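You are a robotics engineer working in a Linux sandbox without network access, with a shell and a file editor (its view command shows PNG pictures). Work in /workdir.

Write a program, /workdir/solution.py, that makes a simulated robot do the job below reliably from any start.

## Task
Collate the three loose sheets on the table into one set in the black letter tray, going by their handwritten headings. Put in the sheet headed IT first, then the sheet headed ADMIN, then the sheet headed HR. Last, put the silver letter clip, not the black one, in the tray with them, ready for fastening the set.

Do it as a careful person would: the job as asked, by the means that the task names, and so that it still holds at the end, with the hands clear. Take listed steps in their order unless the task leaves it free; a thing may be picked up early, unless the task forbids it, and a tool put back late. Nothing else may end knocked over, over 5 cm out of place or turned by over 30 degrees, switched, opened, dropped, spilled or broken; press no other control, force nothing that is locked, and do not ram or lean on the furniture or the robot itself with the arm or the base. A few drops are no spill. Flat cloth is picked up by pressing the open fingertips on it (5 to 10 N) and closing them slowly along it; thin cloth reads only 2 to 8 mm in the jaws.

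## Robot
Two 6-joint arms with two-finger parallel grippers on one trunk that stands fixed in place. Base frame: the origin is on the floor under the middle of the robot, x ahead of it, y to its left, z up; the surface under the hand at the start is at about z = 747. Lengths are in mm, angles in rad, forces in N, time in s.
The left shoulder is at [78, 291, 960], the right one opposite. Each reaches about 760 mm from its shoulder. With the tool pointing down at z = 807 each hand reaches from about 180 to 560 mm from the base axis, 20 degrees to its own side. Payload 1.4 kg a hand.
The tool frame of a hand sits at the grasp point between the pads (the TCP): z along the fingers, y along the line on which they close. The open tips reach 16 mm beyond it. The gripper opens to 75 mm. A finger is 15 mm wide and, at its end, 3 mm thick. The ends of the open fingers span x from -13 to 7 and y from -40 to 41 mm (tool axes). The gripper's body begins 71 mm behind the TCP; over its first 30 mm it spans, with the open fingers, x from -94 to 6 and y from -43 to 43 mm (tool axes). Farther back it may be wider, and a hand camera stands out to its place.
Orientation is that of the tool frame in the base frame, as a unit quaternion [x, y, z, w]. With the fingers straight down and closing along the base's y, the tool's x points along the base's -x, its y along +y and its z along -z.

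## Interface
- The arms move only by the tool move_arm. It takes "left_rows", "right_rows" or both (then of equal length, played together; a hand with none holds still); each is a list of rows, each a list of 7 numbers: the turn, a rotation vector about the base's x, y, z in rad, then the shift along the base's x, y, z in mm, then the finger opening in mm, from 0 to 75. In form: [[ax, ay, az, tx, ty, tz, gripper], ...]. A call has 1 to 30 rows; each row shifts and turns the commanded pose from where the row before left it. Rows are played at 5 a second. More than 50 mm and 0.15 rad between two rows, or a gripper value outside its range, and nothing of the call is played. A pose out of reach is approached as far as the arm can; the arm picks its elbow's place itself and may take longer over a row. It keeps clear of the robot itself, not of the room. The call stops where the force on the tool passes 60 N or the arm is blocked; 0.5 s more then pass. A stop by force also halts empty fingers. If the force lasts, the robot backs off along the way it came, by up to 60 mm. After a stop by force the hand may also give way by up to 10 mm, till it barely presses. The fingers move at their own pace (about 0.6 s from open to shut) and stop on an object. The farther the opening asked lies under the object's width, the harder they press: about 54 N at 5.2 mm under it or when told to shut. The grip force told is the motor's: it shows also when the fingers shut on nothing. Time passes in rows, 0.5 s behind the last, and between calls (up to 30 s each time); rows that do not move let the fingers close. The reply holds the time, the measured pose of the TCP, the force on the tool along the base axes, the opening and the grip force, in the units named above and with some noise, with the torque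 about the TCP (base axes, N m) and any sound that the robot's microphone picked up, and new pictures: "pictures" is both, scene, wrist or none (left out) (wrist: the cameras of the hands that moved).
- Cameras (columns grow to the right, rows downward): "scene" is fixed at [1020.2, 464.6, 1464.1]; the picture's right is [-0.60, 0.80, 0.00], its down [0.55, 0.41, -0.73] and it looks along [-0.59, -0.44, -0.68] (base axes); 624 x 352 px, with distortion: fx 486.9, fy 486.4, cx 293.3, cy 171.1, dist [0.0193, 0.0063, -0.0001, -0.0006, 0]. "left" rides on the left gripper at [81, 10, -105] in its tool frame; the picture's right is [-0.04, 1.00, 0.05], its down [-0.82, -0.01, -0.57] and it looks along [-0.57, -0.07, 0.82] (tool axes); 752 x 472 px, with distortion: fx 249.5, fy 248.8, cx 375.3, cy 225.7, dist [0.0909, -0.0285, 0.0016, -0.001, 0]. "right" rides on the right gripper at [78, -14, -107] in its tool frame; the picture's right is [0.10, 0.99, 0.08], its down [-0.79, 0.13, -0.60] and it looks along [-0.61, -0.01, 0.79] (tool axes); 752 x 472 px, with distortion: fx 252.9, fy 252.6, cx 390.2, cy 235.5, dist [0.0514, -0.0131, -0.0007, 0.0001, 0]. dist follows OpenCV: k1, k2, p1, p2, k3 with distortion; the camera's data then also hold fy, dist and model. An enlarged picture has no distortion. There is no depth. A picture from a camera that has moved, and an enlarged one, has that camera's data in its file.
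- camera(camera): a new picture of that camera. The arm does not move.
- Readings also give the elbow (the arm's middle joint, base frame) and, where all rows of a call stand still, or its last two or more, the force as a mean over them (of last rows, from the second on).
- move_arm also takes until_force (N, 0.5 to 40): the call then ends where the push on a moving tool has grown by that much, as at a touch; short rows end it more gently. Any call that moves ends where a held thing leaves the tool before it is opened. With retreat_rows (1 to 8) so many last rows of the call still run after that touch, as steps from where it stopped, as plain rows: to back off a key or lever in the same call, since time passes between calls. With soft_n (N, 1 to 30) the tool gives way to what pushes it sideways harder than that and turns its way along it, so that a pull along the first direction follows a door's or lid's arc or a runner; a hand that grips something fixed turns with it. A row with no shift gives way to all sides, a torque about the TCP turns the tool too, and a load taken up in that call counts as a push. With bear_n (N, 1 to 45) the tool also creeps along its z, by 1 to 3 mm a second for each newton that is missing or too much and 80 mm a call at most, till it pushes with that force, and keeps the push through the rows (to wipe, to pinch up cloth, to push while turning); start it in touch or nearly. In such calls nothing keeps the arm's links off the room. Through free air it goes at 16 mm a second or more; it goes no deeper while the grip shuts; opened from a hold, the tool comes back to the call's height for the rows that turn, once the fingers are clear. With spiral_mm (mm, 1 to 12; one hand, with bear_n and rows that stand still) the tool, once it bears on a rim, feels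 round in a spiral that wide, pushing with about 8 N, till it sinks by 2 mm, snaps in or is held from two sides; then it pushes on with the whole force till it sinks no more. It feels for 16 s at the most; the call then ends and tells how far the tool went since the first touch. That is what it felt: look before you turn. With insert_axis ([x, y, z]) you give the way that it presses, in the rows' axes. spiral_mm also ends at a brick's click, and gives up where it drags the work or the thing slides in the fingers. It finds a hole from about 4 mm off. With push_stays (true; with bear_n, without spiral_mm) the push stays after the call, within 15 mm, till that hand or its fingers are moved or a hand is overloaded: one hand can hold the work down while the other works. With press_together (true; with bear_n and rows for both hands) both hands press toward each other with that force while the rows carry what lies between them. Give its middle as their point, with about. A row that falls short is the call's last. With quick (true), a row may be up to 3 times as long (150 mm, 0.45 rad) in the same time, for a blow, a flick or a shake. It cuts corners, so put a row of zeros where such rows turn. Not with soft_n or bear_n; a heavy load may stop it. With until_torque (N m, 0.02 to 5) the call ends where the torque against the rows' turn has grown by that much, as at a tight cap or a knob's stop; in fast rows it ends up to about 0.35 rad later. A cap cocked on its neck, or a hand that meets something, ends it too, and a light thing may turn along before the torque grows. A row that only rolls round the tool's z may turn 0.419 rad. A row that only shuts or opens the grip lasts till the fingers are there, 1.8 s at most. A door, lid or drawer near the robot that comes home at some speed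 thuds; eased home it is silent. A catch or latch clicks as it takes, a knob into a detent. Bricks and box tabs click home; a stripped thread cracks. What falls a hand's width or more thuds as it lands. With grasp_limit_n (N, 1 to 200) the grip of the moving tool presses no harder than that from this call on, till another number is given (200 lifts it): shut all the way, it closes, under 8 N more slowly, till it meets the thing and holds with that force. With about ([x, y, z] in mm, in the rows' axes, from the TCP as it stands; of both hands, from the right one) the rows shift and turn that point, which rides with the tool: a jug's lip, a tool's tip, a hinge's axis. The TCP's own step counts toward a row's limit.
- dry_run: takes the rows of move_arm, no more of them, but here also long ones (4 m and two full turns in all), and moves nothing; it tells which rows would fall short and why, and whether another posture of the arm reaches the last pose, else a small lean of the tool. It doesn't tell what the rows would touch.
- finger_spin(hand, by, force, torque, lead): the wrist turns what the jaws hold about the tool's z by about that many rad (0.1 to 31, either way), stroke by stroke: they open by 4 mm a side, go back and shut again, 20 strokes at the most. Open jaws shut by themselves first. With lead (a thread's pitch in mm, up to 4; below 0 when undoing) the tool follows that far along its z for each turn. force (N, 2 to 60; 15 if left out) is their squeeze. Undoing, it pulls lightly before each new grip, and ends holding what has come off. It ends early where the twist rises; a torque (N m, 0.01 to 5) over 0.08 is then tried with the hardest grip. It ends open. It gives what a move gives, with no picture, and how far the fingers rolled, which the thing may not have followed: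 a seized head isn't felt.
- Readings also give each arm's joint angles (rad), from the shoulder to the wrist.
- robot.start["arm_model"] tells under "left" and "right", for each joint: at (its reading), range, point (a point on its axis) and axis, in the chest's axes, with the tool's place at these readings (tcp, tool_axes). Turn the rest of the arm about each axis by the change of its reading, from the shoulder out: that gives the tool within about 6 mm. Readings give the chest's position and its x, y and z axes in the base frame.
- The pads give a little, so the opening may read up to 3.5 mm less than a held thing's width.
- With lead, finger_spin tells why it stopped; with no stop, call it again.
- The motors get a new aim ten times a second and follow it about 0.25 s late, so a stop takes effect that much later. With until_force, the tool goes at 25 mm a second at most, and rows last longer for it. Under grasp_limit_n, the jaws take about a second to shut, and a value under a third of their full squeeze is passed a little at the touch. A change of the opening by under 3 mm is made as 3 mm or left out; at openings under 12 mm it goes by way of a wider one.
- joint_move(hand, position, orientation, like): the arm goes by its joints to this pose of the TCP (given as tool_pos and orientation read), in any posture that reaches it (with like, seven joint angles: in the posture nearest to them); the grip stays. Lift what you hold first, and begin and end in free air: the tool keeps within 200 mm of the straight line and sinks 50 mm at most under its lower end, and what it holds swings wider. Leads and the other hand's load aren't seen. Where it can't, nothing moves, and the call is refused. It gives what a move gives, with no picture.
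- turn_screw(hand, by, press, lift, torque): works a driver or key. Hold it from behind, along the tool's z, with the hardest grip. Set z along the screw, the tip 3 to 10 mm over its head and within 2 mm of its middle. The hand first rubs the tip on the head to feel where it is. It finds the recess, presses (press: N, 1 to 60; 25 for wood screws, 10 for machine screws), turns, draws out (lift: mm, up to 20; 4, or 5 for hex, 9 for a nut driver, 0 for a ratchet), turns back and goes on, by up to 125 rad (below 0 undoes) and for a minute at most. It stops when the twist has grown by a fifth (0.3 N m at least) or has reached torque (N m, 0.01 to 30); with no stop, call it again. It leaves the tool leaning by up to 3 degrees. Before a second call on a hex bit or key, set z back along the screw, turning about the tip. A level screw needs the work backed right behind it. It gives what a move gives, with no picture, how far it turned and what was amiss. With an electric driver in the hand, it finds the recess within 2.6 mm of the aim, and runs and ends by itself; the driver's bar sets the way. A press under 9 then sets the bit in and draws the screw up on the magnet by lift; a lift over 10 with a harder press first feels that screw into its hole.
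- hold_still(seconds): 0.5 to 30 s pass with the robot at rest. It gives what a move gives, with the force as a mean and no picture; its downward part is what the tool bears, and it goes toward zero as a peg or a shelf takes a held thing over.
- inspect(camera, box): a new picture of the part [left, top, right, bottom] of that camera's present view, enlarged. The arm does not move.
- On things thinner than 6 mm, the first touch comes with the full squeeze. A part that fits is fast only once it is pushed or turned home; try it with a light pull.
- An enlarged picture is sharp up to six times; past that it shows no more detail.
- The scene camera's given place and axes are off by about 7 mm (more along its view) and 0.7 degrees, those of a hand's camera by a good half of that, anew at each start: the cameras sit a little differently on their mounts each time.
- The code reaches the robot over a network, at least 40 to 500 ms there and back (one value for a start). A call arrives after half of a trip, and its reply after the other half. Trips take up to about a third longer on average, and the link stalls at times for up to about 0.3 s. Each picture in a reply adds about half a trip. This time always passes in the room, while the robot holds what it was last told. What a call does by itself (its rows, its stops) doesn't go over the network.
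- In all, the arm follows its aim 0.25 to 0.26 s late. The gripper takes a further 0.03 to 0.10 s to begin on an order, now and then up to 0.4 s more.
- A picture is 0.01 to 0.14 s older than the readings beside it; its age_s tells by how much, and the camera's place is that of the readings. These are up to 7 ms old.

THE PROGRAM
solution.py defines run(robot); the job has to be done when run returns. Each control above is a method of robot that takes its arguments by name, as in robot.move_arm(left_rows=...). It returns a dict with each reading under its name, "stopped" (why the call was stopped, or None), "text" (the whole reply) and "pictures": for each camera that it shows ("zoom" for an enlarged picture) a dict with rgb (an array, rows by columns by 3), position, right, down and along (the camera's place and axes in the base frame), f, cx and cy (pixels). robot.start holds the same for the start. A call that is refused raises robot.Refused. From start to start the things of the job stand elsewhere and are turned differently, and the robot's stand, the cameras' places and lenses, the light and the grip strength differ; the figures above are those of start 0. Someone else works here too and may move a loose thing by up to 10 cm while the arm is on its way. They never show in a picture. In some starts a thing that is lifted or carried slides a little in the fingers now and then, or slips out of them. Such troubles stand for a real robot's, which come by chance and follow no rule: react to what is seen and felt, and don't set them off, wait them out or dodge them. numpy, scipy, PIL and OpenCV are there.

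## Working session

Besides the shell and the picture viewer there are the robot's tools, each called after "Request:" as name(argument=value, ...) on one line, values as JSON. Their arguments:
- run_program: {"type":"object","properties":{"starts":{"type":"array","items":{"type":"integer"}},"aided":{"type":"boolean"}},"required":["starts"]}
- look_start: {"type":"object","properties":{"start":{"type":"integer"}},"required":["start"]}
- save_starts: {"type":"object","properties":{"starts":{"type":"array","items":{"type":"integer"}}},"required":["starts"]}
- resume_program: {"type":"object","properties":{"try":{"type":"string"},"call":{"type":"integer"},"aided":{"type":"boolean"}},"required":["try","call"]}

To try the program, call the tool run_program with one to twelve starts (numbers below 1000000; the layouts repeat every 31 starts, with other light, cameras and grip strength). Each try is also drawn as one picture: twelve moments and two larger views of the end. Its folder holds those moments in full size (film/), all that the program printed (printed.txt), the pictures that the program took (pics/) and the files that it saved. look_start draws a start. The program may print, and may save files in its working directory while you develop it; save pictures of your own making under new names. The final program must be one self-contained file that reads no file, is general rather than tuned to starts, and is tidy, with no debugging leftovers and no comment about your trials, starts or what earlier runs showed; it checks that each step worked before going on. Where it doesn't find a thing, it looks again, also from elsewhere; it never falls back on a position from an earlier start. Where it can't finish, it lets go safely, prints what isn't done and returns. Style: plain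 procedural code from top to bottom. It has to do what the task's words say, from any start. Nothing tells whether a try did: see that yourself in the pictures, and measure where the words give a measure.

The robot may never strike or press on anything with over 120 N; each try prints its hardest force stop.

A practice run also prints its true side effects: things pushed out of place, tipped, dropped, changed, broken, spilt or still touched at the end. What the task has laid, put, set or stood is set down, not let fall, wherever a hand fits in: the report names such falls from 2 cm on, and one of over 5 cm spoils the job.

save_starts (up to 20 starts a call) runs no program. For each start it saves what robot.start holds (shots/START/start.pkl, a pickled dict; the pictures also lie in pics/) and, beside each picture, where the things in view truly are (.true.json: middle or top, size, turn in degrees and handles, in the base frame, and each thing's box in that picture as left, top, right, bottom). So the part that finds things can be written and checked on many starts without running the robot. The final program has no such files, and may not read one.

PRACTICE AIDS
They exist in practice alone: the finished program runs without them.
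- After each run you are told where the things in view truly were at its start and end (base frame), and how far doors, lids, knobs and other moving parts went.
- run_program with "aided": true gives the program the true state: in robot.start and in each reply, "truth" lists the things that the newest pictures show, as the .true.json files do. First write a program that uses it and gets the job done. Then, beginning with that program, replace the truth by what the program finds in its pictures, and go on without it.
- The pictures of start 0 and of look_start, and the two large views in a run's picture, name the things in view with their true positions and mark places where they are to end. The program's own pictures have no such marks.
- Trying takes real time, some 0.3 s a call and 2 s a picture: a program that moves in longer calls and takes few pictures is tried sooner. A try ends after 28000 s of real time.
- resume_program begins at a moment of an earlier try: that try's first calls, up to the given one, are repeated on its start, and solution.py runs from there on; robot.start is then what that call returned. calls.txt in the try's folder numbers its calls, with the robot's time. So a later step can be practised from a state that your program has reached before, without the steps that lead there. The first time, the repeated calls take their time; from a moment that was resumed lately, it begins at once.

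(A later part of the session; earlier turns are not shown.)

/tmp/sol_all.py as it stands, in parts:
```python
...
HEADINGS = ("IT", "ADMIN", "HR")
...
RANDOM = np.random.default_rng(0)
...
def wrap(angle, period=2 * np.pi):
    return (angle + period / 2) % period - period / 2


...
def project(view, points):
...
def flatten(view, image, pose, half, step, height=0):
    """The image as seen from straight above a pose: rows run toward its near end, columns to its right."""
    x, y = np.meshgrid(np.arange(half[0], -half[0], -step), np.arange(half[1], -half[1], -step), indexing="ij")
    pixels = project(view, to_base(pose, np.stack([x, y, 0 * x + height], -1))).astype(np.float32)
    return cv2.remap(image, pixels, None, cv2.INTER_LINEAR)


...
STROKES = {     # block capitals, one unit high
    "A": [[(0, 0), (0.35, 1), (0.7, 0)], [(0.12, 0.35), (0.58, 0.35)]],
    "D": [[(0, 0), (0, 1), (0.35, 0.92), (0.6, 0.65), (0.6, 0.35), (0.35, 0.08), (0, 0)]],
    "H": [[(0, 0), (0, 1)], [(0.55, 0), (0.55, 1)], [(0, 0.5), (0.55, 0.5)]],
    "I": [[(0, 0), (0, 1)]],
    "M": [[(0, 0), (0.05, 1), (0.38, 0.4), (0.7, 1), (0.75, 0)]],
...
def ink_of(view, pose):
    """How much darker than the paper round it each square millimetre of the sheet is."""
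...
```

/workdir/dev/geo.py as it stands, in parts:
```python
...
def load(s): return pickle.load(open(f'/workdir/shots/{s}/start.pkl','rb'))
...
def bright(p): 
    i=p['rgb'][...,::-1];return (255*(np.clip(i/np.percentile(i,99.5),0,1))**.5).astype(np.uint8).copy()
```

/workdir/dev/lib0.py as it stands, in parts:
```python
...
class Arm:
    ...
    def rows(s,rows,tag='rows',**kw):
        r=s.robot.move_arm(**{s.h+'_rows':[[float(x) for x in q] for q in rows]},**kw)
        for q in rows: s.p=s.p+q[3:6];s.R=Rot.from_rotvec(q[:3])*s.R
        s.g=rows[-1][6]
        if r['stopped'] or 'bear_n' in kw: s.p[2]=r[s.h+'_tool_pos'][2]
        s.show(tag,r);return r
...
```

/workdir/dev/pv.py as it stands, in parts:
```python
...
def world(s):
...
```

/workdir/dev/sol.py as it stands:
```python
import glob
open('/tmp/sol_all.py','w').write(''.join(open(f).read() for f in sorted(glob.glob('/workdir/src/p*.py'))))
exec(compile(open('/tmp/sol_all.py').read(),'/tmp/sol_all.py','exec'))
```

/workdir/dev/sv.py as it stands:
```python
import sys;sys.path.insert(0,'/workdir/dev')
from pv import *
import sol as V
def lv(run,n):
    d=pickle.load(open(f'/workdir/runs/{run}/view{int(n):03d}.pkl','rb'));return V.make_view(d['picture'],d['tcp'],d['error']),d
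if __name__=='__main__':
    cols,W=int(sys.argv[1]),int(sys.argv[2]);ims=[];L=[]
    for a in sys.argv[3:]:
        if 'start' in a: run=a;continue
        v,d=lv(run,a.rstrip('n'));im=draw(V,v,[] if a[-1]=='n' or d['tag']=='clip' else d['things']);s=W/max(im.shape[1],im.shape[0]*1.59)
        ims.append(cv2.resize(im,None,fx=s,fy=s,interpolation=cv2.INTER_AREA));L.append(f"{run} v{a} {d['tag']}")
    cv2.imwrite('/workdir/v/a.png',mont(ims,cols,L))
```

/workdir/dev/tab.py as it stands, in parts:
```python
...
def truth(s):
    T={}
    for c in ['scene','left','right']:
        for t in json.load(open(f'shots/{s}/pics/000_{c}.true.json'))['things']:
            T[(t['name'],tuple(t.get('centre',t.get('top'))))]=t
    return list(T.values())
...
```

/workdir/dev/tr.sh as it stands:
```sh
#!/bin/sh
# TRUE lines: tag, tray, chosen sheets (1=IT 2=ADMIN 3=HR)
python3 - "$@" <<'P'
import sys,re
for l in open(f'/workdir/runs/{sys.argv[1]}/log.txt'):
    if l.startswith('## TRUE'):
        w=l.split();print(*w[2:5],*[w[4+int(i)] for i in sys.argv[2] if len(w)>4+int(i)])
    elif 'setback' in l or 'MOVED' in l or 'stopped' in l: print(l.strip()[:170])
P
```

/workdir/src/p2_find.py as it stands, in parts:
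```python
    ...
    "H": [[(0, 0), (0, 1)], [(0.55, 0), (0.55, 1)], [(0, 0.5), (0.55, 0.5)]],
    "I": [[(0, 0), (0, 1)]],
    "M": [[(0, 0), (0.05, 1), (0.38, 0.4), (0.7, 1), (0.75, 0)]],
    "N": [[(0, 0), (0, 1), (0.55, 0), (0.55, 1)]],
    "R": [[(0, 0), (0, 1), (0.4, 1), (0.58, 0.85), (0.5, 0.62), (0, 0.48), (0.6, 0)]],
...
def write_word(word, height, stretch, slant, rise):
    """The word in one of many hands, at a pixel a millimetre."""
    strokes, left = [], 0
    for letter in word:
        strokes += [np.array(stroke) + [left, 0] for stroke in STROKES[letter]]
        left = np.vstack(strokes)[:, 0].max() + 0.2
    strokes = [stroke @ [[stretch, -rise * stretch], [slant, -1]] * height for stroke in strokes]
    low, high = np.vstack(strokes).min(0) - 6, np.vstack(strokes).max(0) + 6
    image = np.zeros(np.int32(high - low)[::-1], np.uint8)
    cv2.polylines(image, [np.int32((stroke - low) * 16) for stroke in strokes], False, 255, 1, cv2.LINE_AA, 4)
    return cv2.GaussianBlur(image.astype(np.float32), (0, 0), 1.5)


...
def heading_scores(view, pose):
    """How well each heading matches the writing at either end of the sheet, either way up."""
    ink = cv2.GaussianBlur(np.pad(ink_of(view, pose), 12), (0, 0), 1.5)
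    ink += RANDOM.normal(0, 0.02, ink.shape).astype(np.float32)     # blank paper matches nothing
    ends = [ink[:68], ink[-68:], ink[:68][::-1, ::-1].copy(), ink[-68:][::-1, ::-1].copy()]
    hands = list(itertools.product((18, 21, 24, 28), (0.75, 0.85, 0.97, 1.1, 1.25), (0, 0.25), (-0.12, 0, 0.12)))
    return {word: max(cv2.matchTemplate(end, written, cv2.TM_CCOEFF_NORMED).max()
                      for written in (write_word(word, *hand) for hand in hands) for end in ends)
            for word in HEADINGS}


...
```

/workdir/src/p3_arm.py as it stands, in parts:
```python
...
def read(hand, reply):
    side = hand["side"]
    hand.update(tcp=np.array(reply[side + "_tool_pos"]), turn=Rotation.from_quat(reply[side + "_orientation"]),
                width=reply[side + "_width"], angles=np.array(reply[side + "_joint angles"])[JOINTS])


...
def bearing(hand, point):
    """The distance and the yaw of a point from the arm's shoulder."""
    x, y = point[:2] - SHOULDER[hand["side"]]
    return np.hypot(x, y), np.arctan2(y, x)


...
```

```bash
cd /workdir && for s in 8 19 21; do echo == $s; dev/tr.sh 023_start$s 2; grep -B3 -A2 'stroke/nudge' runs/023_start$s/log.txt | head -7 | cut -c1-120; done
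```

```text
== 8
survey [507,54,754] 39 [[-157,-219,1],[-83,-415,0],[195,-311,1],[120,-117,14]]1.0
stroke [507,54,754] 39 [[-294,-216,1],[-222,-414,0],[58,-312,0],[-15,-115,10]]1.0
   23 stroke/touch_down/nudge r [0,0,-3] -> [ 560.8 -192.6  770.1] F [-2,-1,5] w 0.0  
   24 stroke/touch_down/nudge r [0,0,0] -> [ 560.8 -192.6  770.1] F [-3,-1,4] w 0.0  
   25 stroke/touch_down/press/nudge r [-4,-1,-9] -> [ 564.2 -189.9  769.2] F [2,-1,7] w 0.0  
   26 stroke/nudge r [-100,-90,0] -> [ 474.4 -274.1  766.3] F [4,0,3] w 0.0  
   27 stroke/nudge r [-9,-7,0] -> [ 464.7 -281.7  766.2] F [5,1,3] w 0.0  
   28 stroke/press/nudge r [4,0,16] -> [ 453.9 -284.3  767.2] F [2,1,-1] w 0.0  
   29 stroke/nudge r [0,0,20] -> [ 441.9 -286.6  776.2] F [5,-1,-4] w 0.0  
== 19
survey [524,28,752] 40 [[-153,-217,1],[-81,-414,0],[198,-310,0],[123,-116,15]]1.0
## MOVED v6 tray(523,19,753 38.3 s1.125) by [-10,-6] 0.48>0.92
stroke [518,15,752] 38 [[-267,-222,1],[-191,-417,0],[86,-309,0],[7,-117,18]]1.0
   19 stroke/touch_down/nudge r [0,0,-3] -> [ 572.  -215.4  768.1] F [-4,-2,4] w 0.0  
   20 stroke/touch_down/nudge r [0,0,0] -> [ 572.  -215.4  768.2] F [-4,0,4] w 0.0  
   21 stroke/touch_down/press/nudge r [-5,-1,-9] -> [ 575.4 -214.2  767.7] F [-1,0,5] w 0.0  
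   22 stroke/nudge r [-97,-94,0] -> [ 488.3 -301.2  766.7] F [4,1,3] w 0.0  
   23 stroke/nudge r [-9,-8,0] -> [ 479.4 -308.7  766.6] F [5,1,3] w 0.0  
   24 stroke/press/nudge r [5,0,16] -> [ 468.5 -310.6  768.3] F [3,1,-1] w 0.0  
   25 stroke/nudge r [0,0,20] -> [ 458.3 -313.7  776.9] F [-2,1,-1] w 0.0  
== 21
survey [482,164,757] 49 [[-152,-223,2],[-74,-418,0],[202,-308,1],[123,-116,17]]1.0
stroke [482,164,757] 49 [[-291,-223,2],[-215,-419,0],[61,-310,1],[-16,-116,13]]1.0
   23 stroke/touch_down/nudge r [0,0,-3] -> [576.5 -66.4 779.7] F [-3,-2,4] w 0.0  
   24 stroke/touch_down/nudge r [0,0,0] -> [576.4 -66.3 779.8] F [-4,-1,4] w 0.0  
   25 stroke/touch_down/press/nudge r [-5,-2,-9] -> [579.9 -64.1 778.9] F [-3,-1,6] w 0.0  
   26 stroke/nudge r [-82,-110,0] -> [ 505.4 -166.2  775.9] F [5,2,1] w 0.0  
   27 stroke/nudge r [-7,-8,0] -> [ 498.9 -174.8  775.3] F [4,2,2] w 0.0  
   28 stroke/press/nudge r [6,2,16] -> [ 491.1 -179.   776.7] F [1,0,0] w 0.0  
   29 stroke/nudge r [0,0,20] -> [ 479.6 -183.   784.5] F [0,1,-3] w 0.0  
```

```bash
cd /workdir; tail -n 32 runs/021_start19/log.txt | grep -v '^  File\|^    [a-z~^]' | cut -c1-170; grep '## clips' runs/021_start19/log.txt | cut -c1-200; grep -B1 -A14 'take_clip/move' runs/021_start19/log.txt | head -20 | cut -c1-150
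```

```text
   254 add_clip/take_clip/touch_down/nudge l [0,0,-3] -> [689.  394.9 774.4] F [-2,0,7] w 74.9  
   255 add_clip/take_clip/touch_down/nudge l [0,0,-3] -> [689.1 394.7 774.5] F [-2,0,8] w 74.9  
   256 add_clip/take_clip/touch_down/nudge l [0,0,-3] -> [688.7 395.2 773.9] F [-8,-1,10] w 74.9  
   257 add_clip/take_clip/touch_down/nudge l [0,0,-3] -> [688.8 395.2 773.7] F [-10,-2,11] w 74.9  
   258 add_clip/take_clip/touch_down/nudge l [0,0,-3] -> [688.8 395.2 773.5] F [-11,-1,12] w 74.9  
   259 add_clip/take_clip/touch_down/nudge l [0,0,-3] -> [689.1 394.9 773. ] F [-14,-2,14] w 74.9  
   260 add_clip/take_clip/touch_down/nudge l [0,0,10] -> [689.1 394.6 773.8] F [-6,-1,10] w 74.9  
   261 add_clip/take_clip/touch_down/press/nudge l [0,0,0] -> [689.1 394.6 773.8] F [-7,0,11] w 74.9  
   262 add_clip/take_clip/grip l [0,0,0] -> [710.3 401.5 797.5] F [0,0,6] w 0.8  
setback: the clip is not in the fingers
Traceback (most recent call last):
<run_path>.Setback: the clip is not in the fingers
## clips v10
## clips v13 clip(635,371,753 -108.1)fit0.64 shine0.35
## clips v77 clip(632,372,753 -101.8)fit0.44 shine0.57
## clips v80 clip(635,373,753 -108.2)fit0.65 shine0.35 clip(154,39,753 1.0)fit0.31 shine0.53
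## clips v83 clip(746,223,753 -109.9)fit0.29 shine0.94 clip(640,369,753 -108.0)fit0.61 shine0.34
## clips v84 clip(701,393,753 -97.7)fit0.60 shine0.68
## clips v80 clip(635,373,753 -108.2)fit0.65 shine0.35 clip(154,39,753 1.0)fit0.31 shine0.53
   235 add_clip/take_clip/move l [236,23,-109] -> [619.2 371.9 878.2] F [13,1,0] w 74.9  
## 237 take_clip l v81 v82 (-0.1 0.2 1.4|3 -3 2) 79/33 89/0
## clips v83 clip(746,223,753 -109.9)fit0.29 shine0.94 clip(640,369,753 -108.0)fit0.61 shine0.34
   238 add_clip/take_clip/move l [8,0,-56] -> [628.6 373.1 829.9] F [12,0,-1] w 74.9  
   239 add_clip/take_clip/settle/move l [-1,-1,-8] -> [627.7 372.7 827.2] F [-8,-1,0] w 74.9  
   240 add_clip/take_clip/settle/nudge l [0,-1,-3] -> [628.2 372.5 827.6] F [4,0,1] w 74.9  
   241 add_clip/take_clip/settle/nudge l [-1,-1,-4] -> [628.3 372.1 824.9] F [-4,-2,2] w 74.9  
   242 add_clip/take_clip/settle/nudge l [-1,0,-2] -> [628.3 372.1 823.6] F [1,0,1] w 74.9  
## clips v84 clip(701,393,753 -97.7)fit0.60 shine0.68
   244 add_clip/take_clip/move l [58,23,-4] -> [681.7 392.6 817.9] F [-9,-1,1] w 74.9  
   245 add_clip/take_clip/settle/move l [4,2,-46] -> [691.7 394.9 779.5] F [5,0,0] w 74.9  
   246 add_clip/take_clip/settle/nudge l [-4,0,-6] -> [690.8 394.8 776.3] F [6,1,4] w 74.9  
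   247 add_clip/take_clip/settle/nudge l [-3,0,-3] -> [690.2 394.8 776.1] F [6,1,4] w 74.9  
   248 add_clip/take_clip/settle/nudge l [-3,0,-3] -> [690.  394.4 776.2] F [8,1,3] w 74.9  
   249 add_clip/take_clip/settle/nudge l [-3,0,-3] -> [689.7 394.8 775.8] F [3,0,4] w 74.9  
   250 add_clip/take_clip/settle/nudge l [-3,0,-3] -> [689.4 394.9 775.6] F [4,1,4] w 74.9  
   251 add_clip/take_clip/settle/nudge l [-2,0,-3] -> [689.1 394.9 774.9] F [-3,-1,5] w 74.9  
   252 add_clip/take_clip/touch_down/nudge l [0,0,-3] -> [689.1 394.7 774.9] F [-2,0,6] w 74.9  
   253 add_clip/take_clip/touch_down/nudge l [0,0,-3] -> [689.1 394.6 774.7] F [-3,0,6] w 74.9  
```

```bash
cd /workdir && cat > dev/t_clipview.py <<'E'
import sys;sys.path.insert(0,'dev')
from sv import *
ims=[]
for r,n in [('021_start19',84),('021_start19',83)]+[(r,int(l.split()[2][1:])) for r in('021_start7','021_start21') for l in [l for l in open(f'runs/{r}/log.txt') if '## clips' in l][-1:]]:
    v,d=lv(r,n);c=max(d['things'],key=lambda t:t['fit']);u=V.project(v,c['pose'][:3]+[0,0,10]);im=bright(v['picture'])
    M=np.float32([[3,0,150-3*u[0]],[0,3,150-3*u[1]]]);ims.append(cv2.warpAffine(im,M,(300,300),flags=cv2.INTER_CUBIC))
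cv2.imwrite('v/a.png',np.hstack(ims))
for s in range(31):
    t,S,tb,c=world(s);h=dict(side='left');D,b=V.bearing(h,c['pose']);print(s,round(D),round(np.degrees(V.wrap(c['pose'][3]+np.pi/2-b))),end=' | ')
print([t for t in truth(0) if 'clip' in t['name']])
E
python dev/t_clipview.py
```

```text
0 480 -167 | 1 410 -14 | 2 396 66 | 3 462 143 | 4 516 -34 | 5 446 -148 | 6 427 141 | 7 451 -151 | 8 482 -155 | 9 382 -134 | 10 477 13 | 11 386 120 | 12 415 173 | 13 534 -133 | 14 497 -99 | 15 525 105 | 16 402 140 | 17 434 -126 | 18 432 33 | 19 582 -115 | 20 476 127 | 21 367 113 | 22 426 -47 | 23 512 -166 | 24 484 -146 | 25 469 131 | 26 519 -166 | 27 442 66 | 28 520 146 | 29 386 -112 | 30 352 103 | [{'name': 'letter clip', 'centre': [537.0, 353.0, 755.0], 'size': [50.0, 50.0, 16.0], 'yaw': 109.0, 'tilt': 0, 'foot_top_z': [747.0, 763.0], 'box': [597, 297, 618, 314]}, {'name': 'silver clip jaw', 'centre': [544.0, 355.0, 760.0], 'handles': [[519.0, 347.0, 772.0]], 'moves': 'turns', 'axis': [0.33, -0.94, 0.0], 'pivot': [538.0, 353.0, 756.0], 'now': -0.0, 'shut_open': [0.0, 30.0], 'box': [609, 309, 619, 316]}]
```

View /workdir/v/a.png

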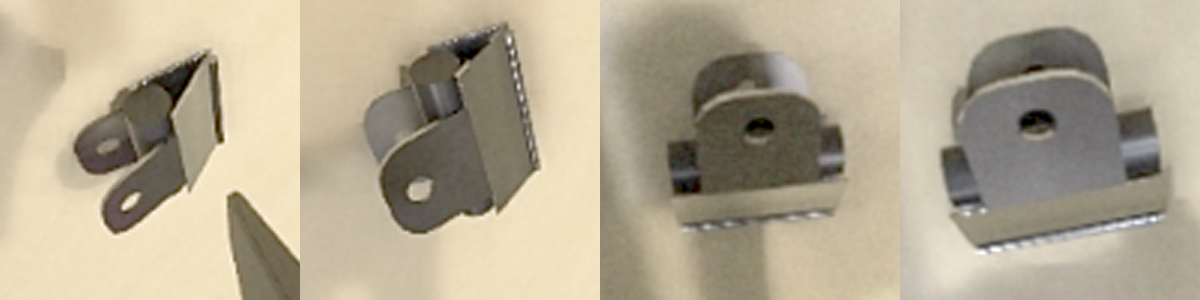

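```bash
cd /workdir; cat > dev/heads.py <<'E'
import sys;sys.path.insert(0,'/workdir/dev')
from sv import *
import glob,re
def data(pat='02[01]_*'):
    out=[]
    for f in sorted(glob.glob(f'/workdir/runs/{pat}/log.txt')):
        r=f.split('/')[-2]
        for l in open(f):
            if l.startswith('## heading'):
                n=int(l.split()[2][1:]);d=pickle.load(open(f'/workdir/runs/{r}/view{n:03d}.pkl','rb'));p=d['things'][0]['pose']
                t,S,_,_=world(int(r.split('start')[1]));D=[np.linalg.norm(s['pose'][:2]-p[:2]) for s in S]
                if min(D)<25: out.append((r,n,V.HEADINGS[int(np.argmin(D))],'S' if d['picture']['position'][2]>1250 or abs(d['tcp']-d['picture']['position']).max()<1 else 'W',d,p,len(d['world']['sheets']['right'])))
    return out
if __name__=='__main__':
    D=data();print(len(D));rows=[]
    for w in V.HEADINGS:
        ims=[];seen=set()
        for r,n,word,c,d,p,k in D:
            if word!=w or (w=='HR' and k>1) or (r,c) in seen or len(ims)>=6: continue
            seen.add((r,c));im=V.flatten(d,bright(d['picture']),p,V.SHEET+4,1)
            ims.append(im[:110] if w=='ADMIN' else im[-110:]);print(w,r,n,c,d['picture']['rgb'].shape)
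        rows.append(np.hstack(ims))
    cv2.imwrite('v/a.png',np.vstack(rows))
E
python dev/heads.py
```

```text
100
IT 020_start0 6 S (350, 624, 3)
IT 020_start0 7 W (472, 752, 3)
IT 020_start16 6 S (350, 624, 3)
IT 020_start16 7 W (472, 752, 3)
IT 020_start19 6 S (350, 624, 3)
IT 020_start19 7 W (472, 752, 3)
ADMIN 020_start0 19 S (350, 624, 3)
ADMIN 020_start0 20 W (472, 752, 3)
ADMIN 020_start16 21 S (350, 624, 3)
ADMIN 020_start16 22 W (472, 752, 3)
ADMIN 020_start19 24 S (350, 624, 3)
ADMIN 020_start19 25 W (472, 752, 3)
HR 020_start0 45 S (350, 624, 3)
HR 020_start0 46 W (472, 752, 3)
HR 020_start16 67 S (350, 624, 3)
HR 020_start16 68 W (472, 752, 3)
HR 021_start19 55 S (350, 624, 3)
HR 021_start19 56 W (472, 752, 3)
```

View /workdir/v/a.png

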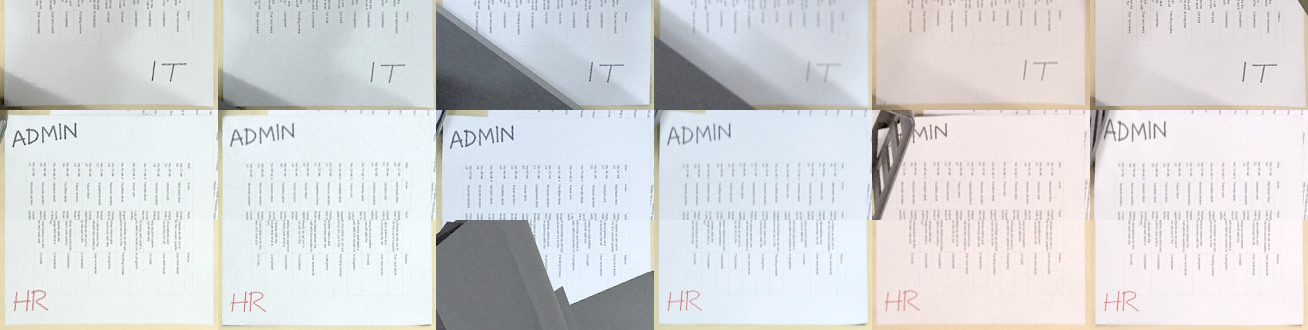

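```bash
cd /workdir && cat > dev/t_head.py <<'E'
import sys;sys.path.insert(0,'dev')
from heads import *
import itertools,collections
def write(word,height,stretch,slant,rise,mg,sg):
    strokes, left = [], 0
    for letter in word:
        strokes += [np.array(stroke) + [left, 0] for stroke in V.STROKES[letter]]
        left = np.vstack(strokes)[:, 0].max() + 0.2
    strokes = [stroke @ [[stretch, -rise * stretch], [slant, -1]] * height for stroke in strokes]
    low, high = np.vstack(strokes).min(0) - mg, np.vstack(strokes).max(0) + mg
    image = np.zeros(np.int32(high - low)[::-1], np.uint8)
    cv2.polylines(image, [np.int32((stroke - low) * 16) for stroke in strokes], False, 255, 1, cv2.LINE_AA, 4)
    return cv2.GaussianBlur(image.astype(np.float32), (0, 0), sg)
H=list(itertools.product((18,21,24,28),(0.75,0.85,0.97,1.1,1.25),(0,0.25),(-0.12,0,0.12)))
D=data()
for mg,sg in [((16,9),1.5),((24,9),1.5)]:
    W={w:[write(w,*h,np.array(mg),sg) for h in H] for w in V.HEADINGS};R=collections.defaultdict(list)
    for r,n,word,c,d,p,k in D[::2]+D[1::4]:
        ink=cv2.GaussianBlur(np.pad(V.ink_of(d,p),((12,12),(mg[0]+4,)*2)),(0,0),sg);ink+=V.RANDOM.normal(0,.02,ink.shape).astype(np.float32)
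        ends=[ink[:68],ink[-68:],ink[:68][::-1,::-1].copy(),ink[-68:][::-1,::-1].copy()]
        R[word+('-hidden' if word=='HR' and k>1 else '')+c].append([max(cv2.matchTemplate(e,t,cv2.TM_CCOEFF_NORMED).max() for t in W[w] for e in ends) for w in V.HEADINGS])
    print(mg,sg)
    for k,v in sorted(R.items()): print(k,*['%d/%d/%d'%tuple(100*np.array(x)) for x in v])
E
OMP_NUM_THREADS=1 python dev/t_head.py
```

```text
(16, 9) 1.5
ADMINS 54/83/62 54/83/63 54/83/62 57/83/64 63/68/81 63/69/81 53/82/65 52/83/63 63/68/80 63/69/81 54/75/63 54/75/64 54/82/63 52/82/64 57/78/62 58/79/62
ADMINW 56/77/63 56/78/63 52/81/64 54/80/63 56/78/62 55/77/63 57/78/62
HR-hiddenS 48/44/49 48/44/49 51/50/48 52/50/47 55/53/54 51/36/56 50/42/48 52/42/49 48/44/46 47/45/47 49/43/48 51/43/50 49/44/45 52/45/46 52/44/46 50/44/47 51/44/48 48/44/46
HR-hiddenW 52/44/48 52/44/49 50/44/48 51/45/49 58/48/50 50/43/47 53/44/48 51/43/48 49/43/48 50/44/47
HRS 62/63/94 62/63/94 48/36/41 51/36/41 63/65/92 62/64/92 62/63/93 63/63/92
HRW 63/63/92 63/63/93 62/63/93 62/64/91
ITS 91/55/62 91/54/62 91/55/62 90/54/62 90/55/62 90/54/62 90/56/62 90/56/62
ITW 91/54/63 90/54/63 90/54/62 90/56/62
(24, 9) 1.5
ADMINS 50/83/57 50/84/56 50/84/56 52/83/57 64/69/82 64/69/82 49/82/58 48/84/57 64/68/81 64/69/82 47/76/58 47/76/57 49/83/57 47/83/57 50/79/58 52/79/59
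ADMINW 50/79/59 50/79/60 48/82/57 49/81/55 49/79/59 49/79/61 51/79/60
HR-hiddenS 51/42/45 51/42/44 53/54/51 54/54/50 53/53/51 53/39/58 53/41/44 52/42/45 49/45/42 49/45/43 51/42/43 53/42/45 52/42/44 54/43/46 53/45/41 52/47/42 53/43/43 50/43/42
HR-hiddenW 53/42/46 53/41/45 52/42/44 52/43/43 55/49/47 53/42/45 55/42/48 51/41/44 50/42/44 52/43/45
HRS 63/65/94 63/65/94 51/37/45 52/40/44 64/66/92 64/66/92 64/64/93 64/64/92
HRW 64/64/92 64/64/93 64/65/93 64/66/91
ITS 91/56/64 90/55/64 91/56/63 90/54/63 90/56/63 90/56/63 90/57/63 90/57/63
ITW 91/55/64 90/56/64 90/55/64 90/57/64
```

```bash
cd /workdir && cat > dev/t_head2.py <<'E'
exec(open('dev/t_head.py').read().split('for mg,sg in')[0])
W=[write('ADMIN',*h,np.array((16,9)),1.5) for h in H];ims=[]
for r,n,word,c,d,p,k in [x for x in D if x[2]=='ADMIN'][:2]:
    ink0=np.pad(V.ink_of(d,p),((12,12),(20,20)));ink=cv2.GaussianBlur(ink0,(0,0),1.5)[:68];ink+=V.RANDOM.normal(0,.02,ink.shape).astype(np.float32)
    M=[cv2.minMaxLoc(cv2.matchTemplate(ink,t,cv2.TM_CCOEFF_NORMED)) for t in W];i=np.argmax([m[1] for m in M]);x,y=M[i][3];t=write('ADMIN',*H[i],np.array((16,9)),.3);print(H[i],M[i][1])
    a=ink0[y:y+t.shape[0],x:x+t.shape[1]];im=np.uint8(255-np.dstack([a*255,np.maximum(a*255,t)*.6,t]));ims.append(cv2.resize(im,None,fx=5,fy=5,interpolation=cv2.INTER_CUBIC))
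cv2.imwrite('v/a.png',np.hstack([i[:min(len(j) for j in ims)] for i in ims]))
E
OMP_NUM_THREADS=1 python dev/t_head2.py
```

```text
(18, 0.97, 0, 0.12) 0.8299580812454224
(18, 0.97, 0, 0.12) 0.8394663333892822
```

View /workdir/v/a.png

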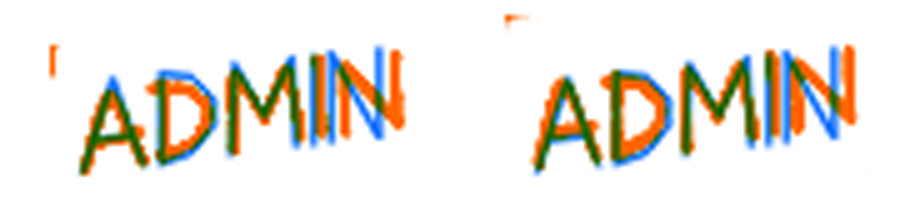

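```bash
cd /workdir && python - <<'E'
p=open('src/p2_find.py').read()
p=p.replace('"I": [[(0, 0), (0, 1)]],','"I": [[(0.07, 0), (0.07, 1)]],').replace('"N": [[(0, 0), (0, 1), (0.55, 0), (0.55, 1)]],','"N": [[(0.08, 0), (0.08, 1), (0.66, 0), (0.66, 1)]],')
p=p.replace('(0.38, 0.4), (0.7, 1), (0.75, 0)','(0.36, 0.4), (0.68, 1), (0.72, 0)')
p=p.replace('min(0) - 6, np.vstack(strokes).max(0) + 6','min(0) - (16, 9), np.vstack(strokes).max(0) + (16, 9)')
p=p.replace('''"""The word in one of many hands, at a pixel a millimetre."""''','''"""The word in one of many hands, at a pixel a millimetre, with the blank paper that sets it off from print."""''')
p=p.replace('np.pad(ink_of(view, pose), 12)','np.pad(ink_of(view, pose), [(12, 12), (20, 20)])')
p=p.replace('(18, 21, 24, 28), (0.75, 0.85, 0.97, 1.1, 1.25), (0, 0.25), (-0.12, 0, 0.12)','(17, 19, 21.5, 24), (0.8, 0.88, 0.95, 1.02, 1.12), (0, 0.25), (-0.12, 0, 0.12)')
open('src/p2_find.py','w').write(p)
E
cat > dev/t_head.py <<'E'
import sys;sys.path.insert(0,'dev')
from heads import *
import collections
D=data(*sys.argv[1:]);R=collections.defaultdict(list);t=time.time()
for r,n,word,c,d,p,k in D[::4]+D[1::4]: R[word+('-hidden' if word=='HR' and k>1 else '')+c].append(list(V.heading_scores(d,p).values()))
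print((time.time()-t)/len(D)*2)
for k,v in sorted(R.items()): print(k,*['%d/%d/%d'%tuple(100*np.array(x)) for x in v])
E
OMP_NUM_THREADS=1 python dev/t_head.py
```

```text
0.5420909690856933
ADMINS 64/68/82 64/68/82 54/90/66 53/91/65 63/67/81 62/68/82 58/81/63
ADMINW 56/83/64 56/83/64 53/90/65 56/89/64 56/84/63 56/83/63 59/83/62
HR-hiddenS 48/42/49 48/42/48 51/49/48 53/49/47 55/54/55 48/42/46 52/42/46 52/41/46 52/43/47 52/42/48
HR-hiddenW 52/43/48 52/41/48 51/42/49 51/42/48 59/48/50 51/42/48 48/41/48 51/41/48 50/40/48 49/42/46
HRS 61/59/90 48/34/37 61/60/89 62/59/91
HRW 62/61/89 62/59/90 61/61/90 62/60/89
ITS 86/54/62 87/53/62 86/53/62 86/54/62
ITW 87/52/63 86/52/62 87/52/63 86/54/62
```

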